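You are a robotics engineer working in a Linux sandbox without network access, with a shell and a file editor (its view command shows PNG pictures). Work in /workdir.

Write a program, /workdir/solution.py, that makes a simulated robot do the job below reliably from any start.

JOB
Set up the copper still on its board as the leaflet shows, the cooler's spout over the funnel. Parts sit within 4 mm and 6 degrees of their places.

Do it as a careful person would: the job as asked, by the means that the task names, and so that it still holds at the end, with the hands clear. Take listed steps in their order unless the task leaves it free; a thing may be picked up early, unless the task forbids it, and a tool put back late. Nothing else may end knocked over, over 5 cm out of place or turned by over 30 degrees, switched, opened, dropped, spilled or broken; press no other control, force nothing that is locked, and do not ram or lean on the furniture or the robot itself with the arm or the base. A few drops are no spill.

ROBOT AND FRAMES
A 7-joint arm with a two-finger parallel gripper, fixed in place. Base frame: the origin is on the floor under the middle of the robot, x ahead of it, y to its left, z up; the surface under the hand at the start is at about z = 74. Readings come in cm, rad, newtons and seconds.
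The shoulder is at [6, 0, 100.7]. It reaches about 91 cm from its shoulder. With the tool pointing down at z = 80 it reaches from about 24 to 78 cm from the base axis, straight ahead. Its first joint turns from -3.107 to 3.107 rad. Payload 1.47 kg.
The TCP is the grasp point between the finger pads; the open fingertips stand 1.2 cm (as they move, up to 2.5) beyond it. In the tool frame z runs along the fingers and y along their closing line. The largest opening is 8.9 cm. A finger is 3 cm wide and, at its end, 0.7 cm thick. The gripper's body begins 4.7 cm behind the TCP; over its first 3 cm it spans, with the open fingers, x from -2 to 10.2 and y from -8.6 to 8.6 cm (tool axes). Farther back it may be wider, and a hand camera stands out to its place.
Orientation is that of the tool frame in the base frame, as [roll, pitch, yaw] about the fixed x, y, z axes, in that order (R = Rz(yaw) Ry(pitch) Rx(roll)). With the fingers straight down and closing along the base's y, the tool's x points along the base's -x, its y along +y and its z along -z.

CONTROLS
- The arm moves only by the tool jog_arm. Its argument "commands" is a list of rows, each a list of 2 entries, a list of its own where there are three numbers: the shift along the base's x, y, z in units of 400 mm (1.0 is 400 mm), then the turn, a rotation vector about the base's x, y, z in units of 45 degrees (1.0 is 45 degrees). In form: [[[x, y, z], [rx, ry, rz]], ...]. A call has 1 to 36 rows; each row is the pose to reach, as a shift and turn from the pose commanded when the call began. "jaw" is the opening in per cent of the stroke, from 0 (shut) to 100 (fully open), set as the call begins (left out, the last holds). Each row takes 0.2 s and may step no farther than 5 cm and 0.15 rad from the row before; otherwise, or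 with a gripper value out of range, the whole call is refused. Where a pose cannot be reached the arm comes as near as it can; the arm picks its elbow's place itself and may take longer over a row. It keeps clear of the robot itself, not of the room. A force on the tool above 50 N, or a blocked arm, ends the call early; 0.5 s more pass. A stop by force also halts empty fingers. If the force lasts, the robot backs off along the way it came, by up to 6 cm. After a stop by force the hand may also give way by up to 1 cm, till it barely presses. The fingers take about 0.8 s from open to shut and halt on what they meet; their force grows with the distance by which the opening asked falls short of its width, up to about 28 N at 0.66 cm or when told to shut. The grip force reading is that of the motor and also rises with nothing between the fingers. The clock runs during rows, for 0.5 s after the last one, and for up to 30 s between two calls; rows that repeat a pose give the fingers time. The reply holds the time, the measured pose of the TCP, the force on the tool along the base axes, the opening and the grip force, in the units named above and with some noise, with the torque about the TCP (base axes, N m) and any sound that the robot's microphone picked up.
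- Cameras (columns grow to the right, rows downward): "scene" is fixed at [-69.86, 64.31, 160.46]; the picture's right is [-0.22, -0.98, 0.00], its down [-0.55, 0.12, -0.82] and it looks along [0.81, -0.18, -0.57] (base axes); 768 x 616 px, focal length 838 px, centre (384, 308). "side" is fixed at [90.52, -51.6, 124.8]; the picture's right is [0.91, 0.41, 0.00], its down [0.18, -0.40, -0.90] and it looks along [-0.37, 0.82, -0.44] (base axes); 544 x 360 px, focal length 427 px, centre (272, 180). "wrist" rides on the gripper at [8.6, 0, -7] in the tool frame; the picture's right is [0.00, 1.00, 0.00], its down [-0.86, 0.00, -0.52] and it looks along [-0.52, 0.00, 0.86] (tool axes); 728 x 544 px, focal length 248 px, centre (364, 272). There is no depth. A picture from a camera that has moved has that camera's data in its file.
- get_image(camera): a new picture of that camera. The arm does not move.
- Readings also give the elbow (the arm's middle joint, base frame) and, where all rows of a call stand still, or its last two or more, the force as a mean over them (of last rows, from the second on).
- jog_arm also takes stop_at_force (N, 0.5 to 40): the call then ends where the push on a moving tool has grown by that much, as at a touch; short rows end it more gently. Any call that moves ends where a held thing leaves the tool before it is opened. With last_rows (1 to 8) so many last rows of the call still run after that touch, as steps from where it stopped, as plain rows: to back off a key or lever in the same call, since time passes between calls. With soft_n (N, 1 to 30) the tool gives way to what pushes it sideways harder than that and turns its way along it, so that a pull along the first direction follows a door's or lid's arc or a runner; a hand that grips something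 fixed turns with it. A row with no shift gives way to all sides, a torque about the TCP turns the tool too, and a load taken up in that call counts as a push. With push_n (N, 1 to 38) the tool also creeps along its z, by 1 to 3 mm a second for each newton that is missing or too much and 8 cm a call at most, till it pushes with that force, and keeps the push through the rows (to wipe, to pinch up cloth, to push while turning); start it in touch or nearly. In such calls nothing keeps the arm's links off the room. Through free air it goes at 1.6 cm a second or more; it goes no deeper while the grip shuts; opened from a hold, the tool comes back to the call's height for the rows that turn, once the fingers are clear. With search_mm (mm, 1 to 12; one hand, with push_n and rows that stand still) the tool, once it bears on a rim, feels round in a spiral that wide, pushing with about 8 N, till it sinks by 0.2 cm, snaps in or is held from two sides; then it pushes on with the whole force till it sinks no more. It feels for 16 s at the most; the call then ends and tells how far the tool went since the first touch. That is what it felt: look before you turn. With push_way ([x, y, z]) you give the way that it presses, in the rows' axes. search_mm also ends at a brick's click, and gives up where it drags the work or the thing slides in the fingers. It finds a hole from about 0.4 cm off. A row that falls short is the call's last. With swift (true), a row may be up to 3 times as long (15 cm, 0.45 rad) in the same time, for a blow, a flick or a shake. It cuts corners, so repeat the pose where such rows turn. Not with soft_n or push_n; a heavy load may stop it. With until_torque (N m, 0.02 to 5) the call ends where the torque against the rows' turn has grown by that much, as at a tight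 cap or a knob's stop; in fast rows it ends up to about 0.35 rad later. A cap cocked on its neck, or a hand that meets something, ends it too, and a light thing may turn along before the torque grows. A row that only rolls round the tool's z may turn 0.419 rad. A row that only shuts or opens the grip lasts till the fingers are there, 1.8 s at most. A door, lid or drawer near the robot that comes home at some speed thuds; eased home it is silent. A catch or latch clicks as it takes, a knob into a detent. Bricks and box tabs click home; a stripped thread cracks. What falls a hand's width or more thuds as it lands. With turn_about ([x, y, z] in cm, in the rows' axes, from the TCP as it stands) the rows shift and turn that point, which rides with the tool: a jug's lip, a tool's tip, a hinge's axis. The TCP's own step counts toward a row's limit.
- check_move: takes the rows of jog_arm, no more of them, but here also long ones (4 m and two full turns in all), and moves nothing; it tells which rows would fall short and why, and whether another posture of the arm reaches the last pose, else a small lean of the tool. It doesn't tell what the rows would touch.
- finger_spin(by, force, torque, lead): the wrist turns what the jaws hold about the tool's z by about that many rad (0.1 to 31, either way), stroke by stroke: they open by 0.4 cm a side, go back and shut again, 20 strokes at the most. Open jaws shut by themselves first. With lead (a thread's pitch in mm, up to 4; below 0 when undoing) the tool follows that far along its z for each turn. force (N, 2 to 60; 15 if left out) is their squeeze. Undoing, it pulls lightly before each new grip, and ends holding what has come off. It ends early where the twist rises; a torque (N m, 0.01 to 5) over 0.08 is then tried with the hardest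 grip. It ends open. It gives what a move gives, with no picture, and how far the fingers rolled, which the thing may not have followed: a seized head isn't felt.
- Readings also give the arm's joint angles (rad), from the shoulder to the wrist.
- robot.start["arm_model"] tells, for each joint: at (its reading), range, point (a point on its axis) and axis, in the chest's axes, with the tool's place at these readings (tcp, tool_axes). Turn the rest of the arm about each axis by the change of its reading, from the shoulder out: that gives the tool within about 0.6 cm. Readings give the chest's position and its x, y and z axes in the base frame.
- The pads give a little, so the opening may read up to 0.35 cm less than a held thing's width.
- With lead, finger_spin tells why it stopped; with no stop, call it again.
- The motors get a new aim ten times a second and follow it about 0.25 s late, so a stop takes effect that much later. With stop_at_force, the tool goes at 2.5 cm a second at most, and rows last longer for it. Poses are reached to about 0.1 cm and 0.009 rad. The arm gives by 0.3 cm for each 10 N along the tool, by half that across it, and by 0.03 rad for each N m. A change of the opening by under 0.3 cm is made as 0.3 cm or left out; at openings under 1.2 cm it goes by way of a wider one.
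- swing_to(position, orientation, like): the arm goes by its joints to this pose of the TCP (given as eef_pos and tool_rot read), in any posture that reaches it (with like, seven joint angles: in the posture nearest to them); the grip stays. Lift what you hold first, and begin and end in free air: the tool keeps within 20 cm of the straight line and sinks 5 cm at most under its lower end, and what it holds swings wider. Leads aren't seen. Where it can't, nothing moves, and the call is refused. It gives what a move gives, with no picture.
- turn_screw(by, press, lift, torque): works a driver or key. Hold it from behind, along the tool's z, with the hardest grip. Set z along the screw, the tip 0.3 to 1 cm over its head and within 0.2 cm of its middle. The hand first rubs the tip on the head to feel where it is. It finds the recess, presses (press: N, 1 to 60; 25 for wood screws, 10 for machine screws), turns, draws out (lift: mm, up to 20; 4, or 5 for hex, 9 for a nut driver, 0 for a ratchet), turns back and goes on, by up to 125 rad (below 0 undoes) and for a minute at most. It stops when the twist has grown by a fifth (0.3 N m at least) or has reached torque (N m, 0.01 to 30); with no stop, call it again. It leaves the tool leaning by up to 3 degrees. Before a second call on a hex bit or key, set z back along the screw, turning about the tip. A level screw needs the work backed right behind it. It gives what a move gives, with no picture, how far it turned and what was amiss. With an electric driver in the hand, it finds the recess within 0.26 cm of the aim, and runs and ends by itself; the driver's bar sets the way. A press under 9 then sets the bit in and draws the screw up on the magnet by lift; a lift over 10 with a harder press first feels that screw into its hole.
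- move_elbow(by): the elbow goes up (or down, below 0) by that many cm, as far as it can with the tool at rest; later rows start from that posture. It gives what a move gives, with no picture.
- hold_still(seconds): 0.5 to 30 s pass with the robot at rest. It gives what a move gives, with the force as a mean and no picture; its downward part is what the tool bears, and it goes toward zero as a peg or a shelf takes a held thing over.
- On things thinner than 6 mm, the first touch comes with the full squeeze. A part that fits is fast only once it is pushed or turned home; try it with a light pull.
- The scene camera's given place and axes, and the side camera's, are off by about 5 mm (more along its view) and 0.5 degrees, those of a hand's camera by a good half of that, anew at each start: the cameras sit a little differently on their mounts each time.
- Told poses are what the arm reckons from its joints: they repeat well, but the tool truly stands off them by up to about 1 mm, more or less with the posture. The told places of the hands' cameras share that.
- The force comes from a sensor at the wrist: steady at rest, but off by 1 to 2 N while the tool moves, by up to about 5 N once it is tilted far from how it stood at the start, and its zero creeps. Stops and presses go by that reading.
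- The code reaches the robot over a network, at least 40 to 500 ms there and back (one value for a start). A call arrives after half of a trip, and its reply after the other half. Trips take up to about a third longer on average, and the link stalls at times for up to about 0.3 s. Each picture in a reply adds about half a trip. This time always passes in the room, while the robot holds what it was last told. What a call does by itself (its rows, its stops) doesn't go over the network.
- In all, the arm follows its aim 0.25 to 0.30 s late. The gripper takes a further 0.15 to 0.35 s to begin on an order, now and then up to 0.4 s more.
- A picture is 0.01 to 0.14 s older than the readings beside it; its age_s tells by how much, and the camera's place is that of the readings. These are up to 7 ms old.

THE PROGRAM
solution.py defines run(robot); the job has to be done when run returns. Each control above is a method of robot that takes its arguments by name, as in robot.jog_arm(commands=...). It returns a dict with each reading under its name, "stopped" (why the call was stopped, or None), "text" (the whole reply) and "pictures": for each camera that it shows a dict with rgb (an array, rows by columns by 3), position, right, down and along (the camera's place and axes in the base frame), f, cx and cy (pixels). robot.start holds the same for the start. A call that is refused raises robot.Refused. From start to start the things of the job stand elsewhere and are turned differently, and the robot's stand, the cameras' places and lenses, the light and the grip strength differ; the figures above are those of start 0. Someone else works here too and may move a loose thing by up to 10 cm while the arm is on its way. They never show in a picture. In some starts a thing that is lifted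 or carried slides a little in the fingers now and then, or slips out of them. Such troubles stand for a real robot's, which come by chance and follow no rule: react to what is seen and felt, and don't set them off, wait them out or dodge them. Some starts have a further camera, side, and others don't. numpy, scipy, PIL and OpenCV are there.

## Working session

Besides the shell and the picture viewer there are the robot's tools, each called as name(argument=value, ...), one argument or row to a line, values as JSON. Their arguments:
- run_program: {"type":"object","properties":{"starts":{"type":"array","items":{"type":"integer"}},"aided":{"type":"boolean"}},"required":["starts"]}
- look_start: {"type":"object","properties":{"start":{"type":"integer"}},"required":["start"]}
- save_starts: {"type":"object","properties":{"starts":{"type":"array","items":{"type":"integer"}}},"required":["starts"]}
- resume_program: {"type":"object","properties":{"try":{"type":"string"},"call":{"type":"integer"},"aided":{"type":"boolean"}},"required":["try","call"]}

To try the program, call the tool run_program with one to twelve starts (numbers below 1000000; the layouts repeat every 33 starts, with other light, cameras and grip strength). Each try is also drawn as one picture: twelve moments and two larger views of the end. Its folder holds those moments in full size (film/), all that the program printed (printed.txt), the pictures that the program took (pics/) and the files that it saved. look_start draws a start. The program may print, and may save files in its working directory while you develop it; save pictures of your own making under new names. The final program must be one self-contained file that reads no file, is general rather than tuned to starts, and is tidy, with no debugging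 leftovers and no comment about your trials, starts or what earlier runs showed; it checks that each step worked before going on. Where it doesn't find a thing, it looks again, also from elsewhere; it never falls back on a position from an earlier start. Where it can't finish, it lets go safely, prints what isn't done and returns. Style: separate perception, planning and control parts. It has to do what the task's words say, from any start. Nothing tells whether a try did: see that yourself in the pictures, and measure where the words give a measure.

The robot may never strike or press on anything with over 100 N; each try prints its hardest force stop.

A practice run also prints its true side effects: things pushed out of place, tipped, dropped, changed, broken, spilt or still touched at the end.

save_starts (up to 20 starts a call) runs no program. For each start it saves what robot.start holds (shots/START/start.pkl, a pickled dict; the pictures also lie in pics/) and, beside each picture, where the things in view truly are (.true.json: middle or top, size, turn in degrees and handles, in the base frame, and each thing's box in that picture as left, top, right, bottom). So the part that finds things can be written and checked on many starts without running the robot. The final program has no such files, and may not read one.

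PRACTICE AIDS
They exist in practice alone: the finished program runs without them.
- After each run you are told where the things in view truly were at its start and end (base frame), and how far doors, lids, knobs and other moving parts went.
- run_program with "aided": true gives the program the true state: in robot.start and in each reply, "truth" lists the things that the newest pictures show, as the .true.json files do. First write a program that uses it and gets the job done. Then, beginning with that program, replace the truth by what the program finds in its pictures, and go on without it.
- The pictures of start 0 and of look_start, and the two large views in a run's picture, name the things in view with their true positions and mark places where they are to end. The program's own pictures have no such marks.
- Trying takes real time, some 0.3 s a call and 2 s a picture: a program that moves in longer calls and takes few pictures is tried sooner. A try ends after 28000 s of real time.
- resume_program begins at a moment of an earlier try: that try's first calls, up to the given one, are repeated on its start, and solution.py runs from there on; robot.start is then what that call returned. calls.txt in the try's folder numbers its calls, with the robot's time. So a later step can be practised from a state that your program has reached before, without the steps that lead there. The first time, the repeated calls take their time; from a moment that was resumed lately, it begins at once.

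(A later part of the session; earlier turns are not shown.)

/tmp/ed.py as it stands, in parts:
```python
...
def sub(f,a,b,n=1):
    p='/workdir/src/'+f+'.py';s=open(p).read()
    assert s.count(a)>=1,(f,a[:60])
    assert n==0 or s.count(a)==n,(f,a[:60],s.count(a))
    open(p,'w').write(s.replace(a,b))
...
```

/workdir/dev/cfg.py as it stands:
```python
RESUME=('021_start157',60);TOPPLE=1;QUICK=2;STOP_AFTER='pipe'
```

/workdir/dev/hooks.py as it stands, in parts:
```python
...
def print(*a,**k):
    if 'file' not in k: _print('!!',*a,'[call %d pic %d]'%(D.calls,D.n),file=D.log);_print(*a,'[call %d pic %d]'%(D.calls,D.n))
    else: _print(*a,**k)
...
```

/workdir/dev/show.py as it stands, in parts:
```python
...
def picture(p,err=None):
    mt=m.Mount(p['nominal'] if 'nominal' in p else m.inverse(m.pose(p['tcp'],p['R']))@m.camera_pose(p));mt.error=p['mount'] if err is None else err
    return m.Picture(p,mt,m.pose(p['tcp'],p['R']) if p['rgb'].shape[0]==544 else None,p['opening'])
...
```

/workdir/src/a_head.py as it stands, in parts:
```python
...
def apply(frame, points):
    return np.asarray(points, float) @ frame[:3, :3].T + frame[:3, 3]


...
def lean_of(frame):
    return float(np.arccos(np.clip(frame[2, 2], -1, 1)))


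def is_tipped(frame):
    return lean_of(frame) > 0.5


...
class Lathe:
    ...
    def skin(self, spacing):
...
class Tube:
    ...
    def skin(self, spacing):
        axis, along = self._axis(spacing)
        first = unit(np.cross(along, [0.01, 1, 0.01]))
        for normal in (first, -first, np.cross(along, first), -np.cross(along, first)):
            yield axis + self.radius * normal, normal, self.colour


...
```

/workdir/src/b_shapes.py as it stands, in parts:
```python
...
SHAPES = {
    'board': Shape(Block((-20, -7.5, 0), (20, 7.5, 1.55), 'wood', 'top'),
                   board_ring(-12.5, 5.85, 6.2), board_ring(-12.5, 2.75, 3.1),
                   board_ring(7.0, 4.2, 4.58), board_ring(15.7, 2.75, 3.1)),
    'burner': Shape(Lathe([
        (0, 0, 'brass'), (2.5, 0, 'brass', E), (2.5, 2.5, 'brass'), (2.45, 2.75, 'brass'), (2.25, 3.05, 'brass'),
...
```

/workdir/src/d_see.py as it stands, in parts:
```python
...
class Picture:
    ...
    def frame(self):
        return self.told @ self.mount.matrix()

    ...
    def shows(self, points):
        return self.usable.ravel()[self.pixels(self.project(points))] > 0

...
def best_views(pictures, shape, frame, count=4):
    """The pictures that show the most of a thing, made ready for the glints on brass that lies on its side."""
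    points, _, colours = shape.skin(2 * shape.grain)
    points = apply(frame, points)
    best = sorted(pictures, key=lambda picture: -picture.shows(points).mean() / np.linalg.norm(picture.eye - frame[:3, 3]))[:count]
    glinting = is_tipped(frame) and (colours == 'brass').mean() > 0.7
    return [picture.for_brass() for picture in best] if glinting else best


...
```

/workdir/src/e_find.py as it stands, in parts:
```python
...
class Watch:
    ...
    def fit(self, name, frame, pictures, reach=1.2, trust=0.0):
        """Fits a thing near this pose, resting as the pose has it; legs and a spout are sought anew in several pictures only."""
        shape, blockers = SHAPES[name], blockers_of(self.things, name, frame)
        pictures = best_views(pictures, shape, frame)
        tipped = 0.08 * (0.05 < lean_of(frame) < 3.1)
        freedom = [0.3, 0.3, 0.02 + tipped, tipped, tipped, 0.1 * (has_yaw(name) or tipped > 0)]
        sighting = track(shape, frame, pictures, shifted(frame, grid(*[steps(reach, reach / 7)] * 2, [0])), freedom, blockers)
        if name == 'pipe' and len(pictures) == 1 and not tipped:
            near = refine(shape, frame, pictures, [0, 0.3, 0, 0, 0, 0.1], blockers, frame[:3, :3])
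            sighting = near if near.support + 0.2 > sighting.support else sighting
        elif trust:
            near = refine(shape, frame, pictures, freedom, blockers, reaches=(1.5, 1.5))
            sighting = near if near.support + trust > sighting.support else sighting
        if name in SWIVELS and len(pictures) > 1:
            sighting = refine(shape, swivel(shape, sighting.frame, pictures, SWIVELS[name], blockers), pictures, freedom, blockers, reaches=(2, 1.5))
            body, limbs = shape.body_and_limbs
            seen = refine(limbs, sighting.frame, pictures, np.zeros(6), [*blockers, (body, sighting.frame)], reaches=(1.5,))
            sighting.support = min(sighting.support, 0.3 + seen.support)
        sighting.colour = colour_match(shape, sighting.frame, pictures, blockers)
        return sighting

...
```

```bash
cd /workdir; cp -r src dev/src_bak7; cat dev/ed.py; cat dev/hooks.py; cat dev/extra.py; cat dev/tplan.py; cat dev/t20.py
```

```text
import re
def sub(f,a,b,n=1):
    p='/workdir/src/'+f+'.py';s=open(p).read()
    assert s.count(a)>=1,(f,a[:60])
    assert n==0 or s.count(a)==n,(f,a[:60],s.count(a))
    open(p,'w').write(s.replace(a,b))
def cut(f,a,b,new=''):
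    "replace from the start of a up to (not incl.) b"
    p='/workdir/src/'+f+'.py';s=open(p).read();i=s.index(a);j=s.index(b,i) if b else len(s)
    open(p,'w').write(s[:i]+new+s[j:]);return s[i:j]


# ---- dev hooks ----
import sys,os,pickle,time
sys.path.insert(0,'/workdir/dev')
import tr as _tr
np.set_printoptions(suppress=True,linewidth=200,precision=2)
class _M: pass
_m=_M();_m.rot_z,_m.rot_y,_m.pose=rot_z,rot_y,pose
D=_M();D.truth={};D.raw={};D.n=0;D.calls=0;D.t0=time.time();D.job=None;D.log=open('log.txt','w',buffering=1);D.depth=0
def _p(*a): print(*a,file=D.log)
_print=print
def print(*a,**k):
    if 'file' not in k: _print('!!',*a,'[call %d pic %d]'%(D.calls,D.n),file=D.log);_print(*a,'[call %d pic %d]'%(D.calls,D.n))
    else: _print(*a,**k)
def _truth(L):
    if L:
        D.truth.update(_tr.frames(_m,L));D.raw.update({_tr.NAMES.get(t['name'],t['name']):t for t in L})
def _err(name,frame):
    if name not in D.raw or frame is None: return ''
    t=D.raw[name];c=apply(frame,[2.3*(name=='bucket'),0,t['size'][2]/2])
    return 'err %s lean %.1f/%s'%(c-t['centre'],np.degrees(lean_of(frame)),t['tilt'])+(' dyaw %.1f'%np.degrees(wrap(yaw_of(frame)-np.radians(t['yaw']),np.pi/2 if name=='stand' else 2*np.pi)) if has_yaw(name) else '')
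class _Robot:
    def __init__(s,r): s.r=r;s.start=r.start;s.Refused=r.Refused;_truth(r.start.get('truth'));pickle.dump(r.start,open('start.pkl','wb'))
    def __getattr__(s,k):
        f=getattr(s.r,k)
        def g(**kw):
            D.calls+=1
            o=f(**kw);_truth(o.get('truth'))
            if k=='get_image':
                a=D.job.arm;p=dict(o['pictures'][kw['camera']]);p.update(nominal=D.job.watch.mount.nominal,tcp=a.tool[:3,3],R=a.tool[:3,:3],q=a.joints,opening=a.opening,truth=o.get('truth'),things=dict(D.job.watch.things),mount=D.job.watch.mount.error.copy(),call=D.calls,bench=D.job.watch.bench,field=D.job.watch.field,transfer=None if D.job.mover.transfer is None else (D.job.mover.transfer.step.part,D.job.mover.grasp))
                p['rgb']=cv2.imencode('.png',p['rgb'])[1]
                pickle.dump(p,open('p%03d.pkl'%D.n,'wb'));_p(' [pic %d call %d %ds]'%(D.n,D.calls,time.time()-D.t0));D.n+=1
            elif o['stopped'] or k!='jog_arm' or 'short' in o['text'] or 'jaw' in kw or 'stop_at_force' in kw or 'heard' in o['text'] or 'sound' in o['text']:
                _p('  call',D.calls,k,{a:round(b,1) for a,b in kw.items() if a in('jaw','stop_at_force')},'->',np.array(o['eef_pos']),'F',np.array(o['force']),'open',o['opening'],o['grasp_force'],(o['stopped'] or '')[:60],*(['q',np.array(o['joint angles'])] if 'stop_at_force' not in kw else []),*[l for l in o['text'].split('\n') if 'sound' in l or 'heard' in l or 'short' in l])
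            return o
        return g
def _wrapfit(name):
    f=getattr(Watch,name)
    def g(s,what,*a,**k):
        n=getattr(what,'part',what);before=s.things.get(n);t=time.time();r=f(s,what,*a,**k)
        if name=='in_hand': before=s.things[n]
        if name=='at_seat': before=a[0]
        if r is None or (name=='check' and r.score>.5): return r
        mv='' if before is None or r.frame is None else 'moved %s %.1fdeg'%(r.frame[:3,3]-before[:3,3],np.degrees(separation(r.frame,before)[1]))
        _p('  %s %s sc %.2f sup %.2f n %d'%(name,n,r.score,r.support,r.count),mv,_err(n,r.frame),*(('at',r.frame[:3,3],'%.0fs'%(time.time()-t)) if name=='_sight' and r.frame is not None else ()));return r
    setattr(Watch,name,g)
for _n in('follow','in_hand','settle','at_seat','check','_sight'): _wrapfit(_n)
_fa=Watch.find_all
def _fa2(s,*a):
    _fa(s,*a);_p('mount',s.mount.error[:3],np.degrees(s.mount.error[3:]),'missing',s.missing)
Watch.find_all=_fa2
_mv=Mover.move
def _mv2(s,r):
    st=r.step;_p('== %s%s call %d %ds'%(st.part,' ASIDE' if st.spot is not None else '',D.calls,time.time()-D.t0),'tilt %.0f'%np.degrees(np.arccos(-r.grasp[2,2])),to_polar(r.pick),to_polar(r.place),'q3 %.1f'%s.arm.joints[2])
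    if st.spot is not None: print('aside',st.part)
    _mv(s,r)
Mover.move=_mv2
_fd=Mover._feel_down
def _fd2(s,pl):
    r=_fd(s,pl);_p('  touch short %.2f'%r,(s.arm.tool-pl)[:3,3])
    if r>=SEATED: print('jam',s.transfer.step.part,'%.2f'%r)
    return r
Mover._feel_down=_fd2
_cp=Lookout.check_placed
def _cp2(s,step,seat):
    _cp(s,step,seat);n=step.part
    _p('  PLACED',n,'misfit %.2f'%misfit(step,s.watch.things),apply(inverse(s.watch.things['board']),s.watch.things[n][:3,3])-step.place,*(('TRUE',apply(inverse(D.truth['board']),D.truth[n][:3,3])-step.place,D.raw[n]['tilt']) if n in D.truth and 'board' in D.truth else ()))
    if misfit(step,s.watch.things)>1: print('misfit',n,'%.2f'%misfit(step,s.watch.things))
Lookout.check_placed=_cp2
def run(robot):
    D.job=Job(_Robot(robot));D.job.run();print('real %ds'%(time.time()-D.t0))
# STOP_AFTER / DROPS (start-independent list of (part, height)) test hooks
_ns=Job._next_step
if 'STOP_AFTER' in globals():
    Job._next_step=lambda j:(lambda s:s if s and STEPS.index(s)<=STEPS.index(STEP_OF[STOP_AFTER]) else None)(_ns(j));Job._inspect=lambda j:None
if 'DROPS' in globals():
    _dl=Mover._deliver;_rng=np.random.default_rng();_todo=None
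    def _dl2(s):
        global _todo
        if _todo is None: _todo=list(DROPS[int(os.getcwd().split('start')[-1])%len(DROPS)])
        tr=s.transfer;n=tr.step.part
        if n in _todo and tr.step.spot is None:
            _todo.remove(n);a=s.arm
            way=plan_route(s.others,a.tool,shifted(tr.place,tr.step.rise*UP),a.joints,a.opening,load_points(n,tr.grasp))
            T=[leg.at(x) for leg in way[0] for x in eased(leg.count(3.2,.11))];k=min(int(_rng.integers(4,10)),len(T)-3)
            a.jog(T[:k-2]);a.jog(T[k-2:k+2],min(a.opening+1.2,8.8));a.set_opening(0)
            print('DROP',n,'from',(T[k]@inverse(tr.grasp))[:3,3]);raise Setback('test drop')
        _dl(s)
    Mover._deliver=_dl2
if 'QUICK' in globals():
    _pl=Job._plan
    def _pl2(j,planner,step):
        t=time.time();r=_pl(j,planner,step)
        if time.time()-t>15: _p('  planned %ds'%(time.time()-t))
        if r is None and planner is plan_next:
            j.fails=getattr(j,'fails',0)+1
            if j.fails>=QUICK or time.time()-t>60: print('NO PLAN',step.part,j.watch.things[step.part][:3,3],np.degrees(lean_of(j.watch.things[step.part])));j.lookout.photo();raise SystemExit
        return r
    Job._plan=_pl2
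    _jr=Job.run
    def _jr2(j):
        try: _jr(j)
        except SystemExit: pass
    Job.run=_jr2
if 'TOPPLE' in globals():
    _dl3=Mover._deliver;_done=[]
    def _dl4(s):
        tr=s.transfer;a=s.arm;w=s.watch
        if tr.step.part=='pipe' and not _done:
            _done.append(1);seat=seat_of(tr.step,w.things);side=-np.sign(seat[:3,1]@(seat[:3,3]-SHOULDER))*TOPPLE;rng=np.random.default_rng()
            for spot in free_spots('pipe',w.things,w.bench,a.tool[:3,3],True):
                for yaw in rng.uniform(0,7,8):
                    g=spot@pose([0,0,.5])@pose(rotation=rot_z(yaw))@laid('pipe',rot_x(side*.35)@rot_y(-.29));T=shifted(g@tr.grasp,4*UP)
                    way=plan_route(s.others,a.tool,T,a.joints,a.opening,load_points('pipe',tr.grasp)) if abs(to_polar(T)[3])<2.5 else None
                    if way:
                        a.glide(way[0],3.2,.11);a.move_to(g@tr.grasp);a.set_opening(5);a.move_to(backed_off(a.tool,7));a.set_opening(0);raise Setback('test topple')
        _dl3(s)
    Mover._deliver=_dl4
import sys,time;sys.path.insert(0,'/workdir/dev')
from ov import *
from tr import frames
np.set_printoptions(suppress=True,linewidth=200,precision=2)
m=loadsrc('a_head','b_shapes','c_hand','d_see','e_find','f_plan')
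import os;ONLY=os.environ.get("ONLY")
for s in map(int,sys.argv[1:]):
    F=frames(m,truth(s).values());F['cradle']=F['pipe'].copy()
    for n in F:
        if m.lean_of(F[n])>0.1: F[n]=m.pose([*F[n][:2,3],74])
    pts=np.array([f[:3,3] for f in F.values()]);bench=m.outline_of((pts[:,None]+m.circle(6,0,8)).reshape(-1,3))
    b=F['board'];az=m.heading(b[:3,3]-m.SHOULDER);tool=m.from_polar([az,48,106,0,0,-.5]);q=m.usual_joints(tool[None])[0][0]
    out=[];T0=time.time()
    def do(tr):
        global tool,q
        F[tr.step.part]=tr.goal;tool=m.backed_off(tr.place,7);q=m.usual_joints(tool[None])[0][0]
        th=np.degrees(np.arccos(-tr.grasp[2,2]))*(1 if tr.grasp[2,0]>-1e-6 else -1)
        if abs(th)>1 or tr.step.spot is not None: out.append('%s%s:%d'%(tr.step.part[:4],'-ASIDE' if tr.step.spot is not None else '',round(th)))
    for st in m.STEPS[::-1] if not ONLY else []:
        tr=m.plan_early(st,F,bench,tool,q) if st.part in F else None
        if tr: do(tr)
    out.append('(%d)'%(time.time()-T0))
    for st in m.STEPS:
        if ONLY and st.part not in ONLY: F[st.part]=b@m.pose(st.place);continue
        if st.part not in F: out.append(st.part+':absent');F[st.part]=b@m.pose(st.place);continue
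        for _ in range(4):
            tr=m.plan_next(st,F,bench,tool,q)
            if tr is None: out.append(st.part+':FAIL');F[st.part]=b@m.pose(st.place);break
            do(tr)
            if tr.step.part==st.part and tr.step.spot is None: break
    print(s,round(time.time()-T0),' '.join(out),flush=True)
from show import *
np.set_printoptions(suppress=True,precision=2,linewidth=200)
print([ (np.degrees(m.lean_of(r)),r[2]) for r in m.rests_of('pipe')])
bv=m.best_views
def bv2(pictures,shape,frame,count=4):
    r=bv(pictures,shape,frame,count);return [p.for_brass() for p in r] if m.is_tipped(frame) else r
rng=np.random.default_rng(0)
for run,name,sets,ref in (('025_','pipe',[(1,2,3),(4,5,6),(8,9,10),(13,),(14,15,16),(17,18,19),(20,),(21,22,23),(27,),(33,)],7),('024_','pipe',[(1,2,3),(4,5,6),(4,)],5),('023_start168','helmet',[(31,32,33),(34,35,36),(35,),(36,)],35)):
    W=load(run,ref)['things'];f0=W[name]
    if name=='pipe':
        r=min(m.rests_of(name),key=lambda r:-r[2,1]*f0[2,1]);R=m.rotation_between(f0[:3,:3]@r[2,:3],m.UP);c=m.apply(f0,m.SHAPES[name].middle);f0=m.turned(f0,R,c);f0[2,3]=74+r[2,3]
    for ks in sets:
        ps=[load(run,k) for k in ks];P=[picture(p) for p in ps];t=[t for p in ps for t in p['truth'] if tr.NAMES.get(t['name'])==name][-1];o=''
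        for fn in (bv,bv2):
            m.best_views=fn;w=m.Watch.__new__(m.Watch);w.things=dict(W)
            s=w.fit(name,m.shifted(f0,[.2,-.2,0]),P);o+=' | sup %.2f %s lean %.1f dyaw %.1f'%(s.support,m.apply(s.frame,[0,0,t['size'][2]/2])-t['centre'],np.degrees(m.lean_of(s.frame)),np.degrees(m.wrap(m.yaw_of(s.frame)-np.radians(t['yaw']))))
        print(run,ks,o)
```

```bash
cd /workdir; cat > /tmp/e1.py <<'EOF'
import sys;sys.path.insert(0,'/workdir/dev')
from ed import sub,cut
sub('d_see','''    """The pictures that show the most of a thing, made ready for the glints on brass that lies on its side."""
    points, _, colours = shape.skin(2 * shape.grain)
    points = apply(frame, points)
    best = sorted(pictures, key=lambda picture: -picture.shows(points).mean() / np.linalg.norm(picture.eye - frame[:3, 3]))[:count]
    glinting = is_tipped(frame) and (colours == 'brass').mean() > 0.7
''','''    """The pictures that show the most of a thing, made ready for the glints on brass and tubes that lie flat."""
    points, _, colours = shape.skin(2 * shape.grain)
    points = apply(frame, points)
    best = sorted(pictures, key=lambda picture: -picture.shows(points).mean() / np.linalg.norm(picture.eye - frame[:3, 3]))[:count]
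    glinting = is_tipped(frame) and ((colours == 'brass').mean() > 0.7 or shape is SHAPES['pipe'])
''')
sub('e_find','''        tipped = 0.08 * (0.05 < lean_of(frame) < 3.1)
''','''        tipped = min(0.08, 0.25 / shape.size) * (0.05 < lean_of(frame) < 3.1)
''')
EOF
python3 /tmp/e1.py; ./build.sh dev/hooks.py; echo "QUICK=2" > dev/cfg.py; ./build.sh dev/hooks.py dev/cfg.py dev/extra.py; (OMP_NUM_THREADS=1 nice python3 dev/tplan.py $(seq 0 32) > /tmp/tplan.txt 2>&1 &) ; python3 - <<'EOF'
for l in (24,26,25,2,9,27,3,12): print(l,[s for s in range(203,330) if s%33==l])
EOF
```

```text
24 [222, 255, 288, 321]
26 [224, 257, 290, 323]
25 [223, 256, 289, 322]
2 [233, 266, 299]
9 [207, 240, 273, 306]
27 [225, 258, 291, 324]
3 [234, 267, 300]
12 [210, 243, 276, 309]
```

run_program(
  starts=[222,224,223,233],
  aided=true,
)

```text
start 222: the program ran to its end; ended at 303 s after 94 calls; force stops 0; side effects: none; picture: runs/026_start222/film.png
truly, at the start (base frame, cm): still board middle [57.3, -14.2, 75.1], turned -92.0 degrees; spirit burner middle [41.8, 1.8, 76.1], turned -67.0 degrees; wick holder middle [32.3, -0.3, 75.7], turned -73.0 degrees; iron stand middle [71.1, 16.6, 77.9], turned -142.0 degrees; clay heat dish middle [51.6, 31.5, 75.0], turned -177.0 degrees; still pot middle [35.8, 14.6, 78.2], turned -71.0 degrees; herb column middle [43.5, -11.3, 76.9], turned 53.0 degrees; lavender basket middle [31.7, -40.6, 77.0], turned -65.0 degrees; onion helmet middle [31.6, -29.9, 77.7], turned 104.0 degrees; collecting flask middle [42.9, -24.5, 76.8], turned -15.0 degrees; enamel funnel middle [32.8, -19.7, 75.4], turned -138.0 degrees; cooler pedestal middle [62.3, -43.9, 78.6], turned -49.0 degrees; cooler bucket middle [45.4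, -43.9, 78.3], turned -158.0 degrees; cooling coil middle [39.7, -64.5, 79.8], turned 70.0 degrees; swan neck pipe middle [47.2, -56.0, 80.1], turned 180.0 degrees; dial thermometer middle [50.0, 10.6, 75.7], turned 108.0 degrees
truly, at the end (base frame, cm): still board middle [57.3, -14.2, 75.1], turned -92.0 degrees; spirit burner middle [57.8, -1.8, 77.7], turned -69.0 degrees; wick holder middle [57.8, -1.8, 80.1], turned -165.0 degrees; iron stand middle [57.7, -1.7, 79.5], turned 178.0 degrees; clay heat dish middle [57.7, -1.8, 83.8], turned 167.0 degrees; still pot middle [35.8, 14.6, 78.2], turned -71.0 degrees; herb column middle [43.5, -11.3, 76.9], turned 53.0 degrees; lavender basket middle [31.7, -40.6, 77.0], turned -65.0 degrees; onion helmet middle [31.6, -29.9, 77.7], turned 104.0 degrees; collecting flask middle [42.9, -24.5, 76.8], turned -15.0 degrees; enamel funnel middle [32.8, -19.7, 75.4], turned -138.0 degrees; cooler pedestal middle [62.3, -43.9, 78.6], turned -49.0 degrees; cooler bucket middle [45.4, -43.9, 78.3], turned -158.0 degrees; cooling coil middle [39.7, -64.5, 79.8], turned 70.0 degrees; swan neck pipe middle [47.2, -56.0, 80.1], turned 180.0 degrees; dial thermometer middle [50.0, 10.6, 75.7], turned 108.0 degrees
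NO PLAN pot [35.87 14.57 74.  ] 0.0 [call 93 pic 27]
real 741s [call 94 pic 28]

start 224: the program ran to its end; ended at 636 s after 248 calls; force stops 0; side effects: none; picture: runs/026_start224/film.png
truly, at the start (base frame, cm): still board middle [58.4, -28.0, 75.1], turned -93.0 degrees; spirit burner middle [44.4, 1.4, 76.1], turned 3.0 degrees; wick holder middle [29.8, -18.2, 75.8], turned 27.0 degrees; iron stand middle [61.4, 6.4, 77.9], turned 37.0 degrees; clay heat dish middle [38.9, 20.4, 75.0], turned -175.0 degrees; still pot middle [37.1, -8.9, 78.2], turned -90.0 degrees; herb column middle [44.1, -24.3, 76.9], turned -173.0 degrees; lavender basket middle [44.9, -36.2, 77.0], turned -95.0 degrees; onion helmet middle [42.8, -45.3, 77.7], turned 80.0 degrees; collecting flask middle [30.5, -44.9, 76.8], turned -9.0 degrees; enamel funnel middle [34.6, -37.9, 75.9], turned -5.0 degrees; cooler pedestal middle [66.0, -62.6, 78.6], turned 0.0 degrees; cooler bucket middle [48.7, -59.5, 78.3], turned -97.0 degrees; cooling coil middle [34.3, -57.1, 79.8], turned 126.0 degrees; swan neck pipe middle [47.2, -71.0, 80.1], turned 180.0 degrees; dial thermometer middle [36.9, -25.3, 75.7], turned -145.0 degrees
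truly, at the end (base frame, cm): still board middle [58.4, -28.0, 75.1], turned -93.0 degrees; spirit burner middle [59.0, -15.6, 77.7], turned 16.0 degrees; wick holder middle [59.0, -15.6, 80.1], turned -142.0 degrees; iron stand middle [59.0, -15.6, 79.5], turned -3.0 degrees; clay heat dish middle [59.0, -15.5, 83.8], turned 77.0 degrees; still pot middle [59.1, -15.6, 88.0], turned -96.0 degrees; herb column middle [59.1, -15.6, 93.9], turned -161.0 degrees; lavender basket middle [59.1, -15.5, 95.6], turned -67.0 degrees; onion helmet middle [59.2, -15.5, 99.3], turned 107.0 degrees; collecting flask middle [57.6, -43.8, 78.4], turned -12.0 degrees; enamel funnel middle [57.7, -43.8, 81.6], turned 23.0 degrees; cooler pedestal middle [58.1, -35.0, 80.2], turned 13.0 degrees; cooler bucket middle [58.0, -37.3, 88.5], turned -92.0 degrees; cooling coil middle [58.1, -34.9, 91.1], turned 153.0 degrees; swan neck pipe middle [58.6, -25.2, 101.4], turned -94.0 degrees; dial thermometer middle [59.2, -15.5, 106.5], turned 136.0 degrees
Setback: the wick does not hang as it should. [call 45 pic 14]
Setback: the fingers missed the stand. [call 75 pic 23]
The still is set up. [call 248 pic 74]
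real 1306s [call 248 pic 74]

start 223: the program ran to its end; ended at 593 s after 206 calls; force stops 0; side effects: none; picture: runs/026_start223/film.png
truly, at the start (base frame, cm): still board middle [23.2, 56.3, 75.1], turned 1.0 degrees; spirit burner middle [-8.2, 58.5, 76.1], turned -68.0 degrees; wick holder middle [-1.4, 58.7, 75.7], turned 147.0 degrees; iron stand middle [-1.0, 71.8, 77.9], turned -89.0 degrees; clay heat dish middle [-22.0, 62.4, 75.0], turned 82.0 degrees; still pot middle [3.9, 36.3, 78.2], turned -17.0 degrees; herb column middle [20.9, 42.5, 76.9], turned 13.0 degrees; lavender basket middle [17.4, 69.2, 77.0], turned 152.0 degrees; onion helmet middle [43.6, 35.1, 77.7], turned -123.0 degrees; collecting flask middle [33.0, 34.3, 76.8], turned 37.0 degrees; enamel funnel middle [32.4, 41.7, 75.9], turned 89.0 degrees; cooler pedestal middle [52.1, 66.1, 78.6], turned -175.0 degrees; cooler bucket middle [53.9, 49.2, 78.3], turned 0.0 degrees; cooling coil middle [55.8, 36.0, 79.8], turned 73.0 degrees; swan neck pipe middle [66.0, 47.3, 80.1], turned -90.0 degrees; dial thermometer middle [24.7, 35.4, 75.7], turned -93.0 degrees
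truly, at the end (base frame, cm): still board middle [23.2, 56.3, 75.1], turned 1.0 degrees; spirit burner middle [10.7, 56.1, 77.7], turned -81.0 degrees; wick holder middle [10.7, 56.2, 80.1], turned 104.0 degrees; iron stand middle [10.7, 56.0, 79.5], turned -89.0 degrees; clay heat dish middle [10.7, 55.9, 83.8], turned 85.0 degrees; still pot middle [10.7, 56.1, 88.0], turned -9.0 degrees; herb column middle [10.8, 56.0, 93.9], turned 29.0 degrees; lavender basket middle [10.7, 56.0, 95.6], turned 123.0 degrees; onion helmet middle [10.8, 56.0, 99.3], turned -76.0 degrees; collecting flask middle [38.9, 56.7, 78.4], turned 54.0 degrees; enamel funnel middle [38.9, 56.6, 81.6], turned 85.0 degrees; cooler pedestal middle [30.2, 56.5, 80.2], turned -173.0 degrees; cooler bucket middle [32.6, 56.5, 88.5], turned 2.0 degrees; cooling coil middle [30.3, 56.5, 91.1], turned 105.0 degrees; swan neck pipe middle [20.6, 56.2, 101.4], turned 1.0 degrees; dial thermometer middle [10.8, 56.0, 106.5], turned -61.0 degrees
The still is set up. [call 206 pic 58]
real 1169s [call 206 pic 58]

start 233: the program ran to its end; ended at 536 s after 208 calls; force stops 0; side effects: none; picture: runs/026_start233/film.png
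truly, at the start (base frame, cm): still board middle [65.8, 24.7, 75.1], turned -43.0 degrees; spirit burner middle [43.8, 20.9, 76.1], turned -35.0 degrees; wick holder middle [34.9, 16.0, 75.7], turned 161.0 degrees; iron stand middle [56.6, 57.0, 77.9], turned 63.0 degrees; clay heat dish middle [21.3, 40.7, 75.0], turned 84.0 degrees; still pot middle [35.7, 30.6, 78.2], turned -31.0 degrees; herb column middle [51.4, 17.7, 76.9], turned 39.0 degrees; lavender basket middle [57.1, 11.8, 77.0], turned -51.0 degrees; onion helmet middle [64.7, 0.7, 77.7], turned -46.0 degrees; collecting flask middle [60.0, -5.9, 76.8], turned 139.0 degrees; enamel funnel middle [49.6, 2.7, 75.9], turned -101.0 degrees; cooler pedestal middle [91.5, 1.9, 78.6], turned -49.0 degrees; cooler bucket middle [78.6, -4.1, 78.3], turned -51.0 degrees; cooling coil middle [66.5, -15.1, 79.8], turned -94.0 degrees; swan neck pipe middle [87.1, -13.3, 80.1], turned -135.0 degrees; dial thermometer middle [43.6, 9.7, 76.1], turned -45.0 degrees
truly, at the end (base frame, cm): still board middle [65.8, 24.7, 75.1], turned -43.0 degrees; spirit burner middle [56.9, 33.4, 77.7], turned 13.0 degrees; wick holder middle [56.8, 33.4, 80.1], turned -137.0 degrees; iron stand middle [56.8, 33.3, 79.5], turned 47.0 degrees; clay heat dish middle [56.8, 33.3, 83.8], turned -19.0 degrees; still pot middle [56.8, 33.3, 88.0], turned -45.0 degrees; herb column middle [56.8, 33.3, 93.9], turned 56.0 degrees; lavender basket middle [56.8, 33.3, 95.6], turned -35.0 degrees; onion helmet middle [56.8, 33.3, 99.3], turned -13.0 degrees; collecting flask middle [77.2, 13.9, 78.4], turned 156.0 degrees; enamel funnel middle [77.3, 13.9, 81.6], turned -39.0 degrees; cooler pedestal middle [71.0, 19.9, 80.2],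 turned -33.0 degrees; cooler bucket middle [72.6, 18.3, 88.5], turned -43.0 degrees; cooling coil middle [71.0, 19.9, 91.1], turned -61.0 degrees; swan neck pipe middle [63.9, 26.7, 101.4], turned -43.0 degrees; dial thermometer middle [56.9, 33.3, 106.5], turned -28.0 degrees
The still is set up. [call 208 pic 61]
real 1106s [call 208 pic 61]
```

```bash
cd /workdir; cat /tmp/tplan.txt; tail -30 runs/026_start222/log.txt
```

```text
0 19 (4) stan:30 dish:27 bask:10 helm:10 pede:10 buck:5 pipe:10 ther:10
1 16 (2) wick:10 stan:3 dish:27 bask:10 pede:30 buck:5 pipe:18
2 22 (2) stan:10 dish:27 bask:10 flas:10 funn:10 pede:38 buck:5 coil:10 pipe:31 ther:10
3 25 (11) stan:3 dish:27 bask:10 helm:10 flas:10 funn:10 pede:52 buck:5 coil:20 pipe:42 ther:10
4 78 (4) burn:20 wick:10 stan:10 dish:27 pot:20 colu:20 bask:38 helm:38 funn:10 pede:38 buck:5 coil:20 pipe:54 ther:30
5 71 (18) stan:3 dish:27 bask:10 pede:10 buck:5
6 60 (7) stan:3 dish:27 bask:10 pede:10 buck:5 pipe:15
7 35 (5) stan:3 dish:27 bask:20 pede:30 buck:5 pipe:18
8 25 (9) stan:3 dish:27 bask:10 buck:5
9 20 (3) stan:3 dish:27 colu:10 bask:10 helm:10 flas:10 funn:10 pede:45 buck:5 coil:10 pipe:25 ther:20
10 23 (2) stan:3 dish:27 bask:20 pede:30 buck:5 pipe:18
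11 25 (4) stan:10 dish:27 bask:10 flas:10 funn:10 pede:38 buck:5 coil:10 pipe:31 ther:10
12 25 (8) wick:10 stan:20 dish:27 pot:10 colu:10 bask:10 helm:10 flas:10 funn:10 pede:45 buck:5 coil:20 pipe:31 ther:20
13 19 (1) stan:3 dish:27 bask:20 pede:20 buck:5 pipe:15
14 22 (3) stan:3 dish:27 bask:20 pede:20 buck:5 coil:10 pipe:18 ther:10
15 17 (1) stan:3 dish:27 bask:10 buck:5 pipe:15
16 21 (4) stan:3 dish:27 bask:10 helm:10 flas:10 pede:30 buck:5 pipe:15 ther:10
17 23 (3) stan:3 dish:27 bask:20 funn:-10 pede:10 buck:5 coil:30 pipe:10
18 20 (5) stan:3 dish:27 bask:10 pede:20 buck:5 coil:20 pipe:46
19 20 (3) stan:3 dish:27 bask:10 pede:30 buck:5 pipe:15
20 20 (3) stan:3 dish:27 bask:10 pede:30 buck:5 coil:10 pipe:15 ther:10
21 17 (2) stan:3 dish:27 pede:10 buck:5
22 23 (4) burn:10 stan:20 dish:27 bask:10 helm:10 pede:20 buck:5 coil:10 pipe:18 ther:10
23 24 (2) stan:3 dish:27 bask:10 flas:10 funn:-10 buck:5 pipe:-10
24 19 (2) stan:3 dish:27 bask:20 pede:10 buck:5 coil:10
25 27 (7) stan:3 dish:27 bask:20 pede:30 buck:5 pipe:18
26 22 (3) stan:3 dish:27 bask:20 pede:45 buck:5 pipe:31
27 25 (6) stan:3 dish:27 bask:20 pede:10 buck:5 pipe:10
28 24 (3) stan:3 dish:27 bask:10 flas:30 buck:5 pipe:15
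29 23 (3) stan:3 dish:27 bask:10 pede:38 buck:5 pipe:18
30 29 (7) stan:3 dish:27 pot:10 colu:10 bask:10 helm:20 pede:30 buck:5 coil:45 pipe:30 ther:20
31 17 (3) stan:3 dish:27 bask:10 pede:30 buck:5 pipe:18 ther:10
32 29 pede-ASIDE:52 (8) burn:10 wick:-10 stan:3 dish:27 pot:20 colu:20 bask:20 helm:38 buck:5 pipe:54 ther:30
  touch short 0.03 [0.02 0.06 0.03]
  call 75 jog_arm {'jaw': 48.4} -> [54.39 -5.01 83.69] F [-0.4 -0.3  0. ] open 4.32 0.1  q [ 0.32  0.24 -0.44  2.18  0.21  0.73  0.54]
 [pic 22 call 77 561s]
  at_seat stand sc 0.75 sup 0.75 n 780 moved [-0.01 -0.03  0.  ] 0.7deg err [ 0.1  -0.08 -0.04] lean 0.0/0 dyaw -0.5
  PLACED stand misfit 0.09 [-0.03  0.01  0.  ] TRUE [-0.01 -0.04 -0.  ] 0
  call 78 swing_to {} -> [54.13 -5.27 90.65] F [-0.3 -0.2  0.2] open 4.32 0.1  q [ 0.15  0.1  -0.28  2.12  0.09  0.9   0.63]
  call 79 swing_to {} -> [54.12 -5.3  90.65] F [-0.3 -0.1 -0.2] open 4.32 0.1  q [-0.04  0.1  -0.08  2.12  0.06  0.9   0.65]
== dish call 79 567s tilt 27 [ 0.5  58.6  77.5   0.54  0.47  0.  ] [-0.11 56.59 86.28  0.87  0.47  0.  ] q3 -0.1
  call 80 jog_arm {'jaw': 23.1} -> [60.11 26.8  83.8 ] F [-0.6 -0.4  0.3] open 2.05 0.1  q [ 0.12  0.89  0.35  1.15  0.1   1.43 -0.69]
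 [pic 23 call 81 573s]
  follow dish sc 1.08 sup 0.89 n 346 moved [-0.03  0.01  0.03] 0.0deg err [0.1  0.06 0.01] lean 0.0/0
  call 82 jog_arm {'stop_at_force': 4.0} -> [56.97 28.39 77.05] F [-0.3 -0.4  0.3] open 2.05 0.0 
  call 84 jog_arm {'jaw': 0.0} -> [57.03 28.36 77.2 ] F [-0.2  0.   0.1] open 0.99 28.1  q [ 0.13  0.89  0.35  1.36  0.11  1.22 -0.7 ]
 [pic 24 call 87 590s]
  in_hand dish sc 0.80 sup 0.80 n 355 moved [ 0.05 -0.14 -0.89] 7.7deg err [ 0.07 -0.07  0.06] lean 7.7/8
  settle stand sc 0.78 sup 0.78 n 416 moved [-0.02  0.04 -0.  ] 0.0deg err [ 0.09 -0.04 -0.04] lean 0.0/0 dyaw -0.4
 [pic 25 call 89 597s]
  in_hand dish sc 0.86 sup 0.86 n 354 moved [-0.02 -0.06 -0.91] 7.9deg err [ 0.12 -0.01 -0.01] lean 0.2/0
  settle stand sc 0.74 sup 0.74 n 482 moved [ 0. -0. -0.] 0.0deg err [ 0.09 -0.04 -0.04] lean 0.0/0 dyaw -0.4
  call 90 jog_arm {'stop_at_force': 3.0} -> [62.32 -6.53 85.87] F [-0.8 -0.2  0.8] open 0.99 28.4 stopped in row 15: the force on the tool changed by as much 
  touch short 0.02 [ 0.02 -0.05  0.02]
  call 91 jog_arm {'jaw': 23.1} -> [62.32 -6.53 85.87] F [-0.2 -0.4  0.4] open 2.05 0.0  q [-0.36  0.94  0.21  0.98  0.17  1.74 -0.98]
  call 92 jog_arm {} -> [63.98 -8.38 89.56] F [ 0.  -0.1  0. ] open 2.05 0.0  q [-0.33  1.21  0.22  0.38  0.15  2.06 -0.93] out of reach, approached as far as the arm can: row 5 (row 5: the arm is stretched; short by 1.1 cm and 0.0 rad)
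 [pic 26 call 93 608s]
  at_seat dish sc 1.05 sup 0.86 n 348 moved [-0.03 -0.04  0.01] 0.0deg err [ 0.08 -0.04 -0.04] lean 0.0/0
  PLACED dish misfit 0.24 [ 0.03 -0.02  0.01] TRUE [ 0.09 -0.03 -0.  ] 0
  planned 96s
!! NO PLAN pot [35.87 14.57 74.  ] 0.0 [call 93 pic 27]
 [pic 27 call 94 741s]
!! real 741s [call 94 pic 28]
```

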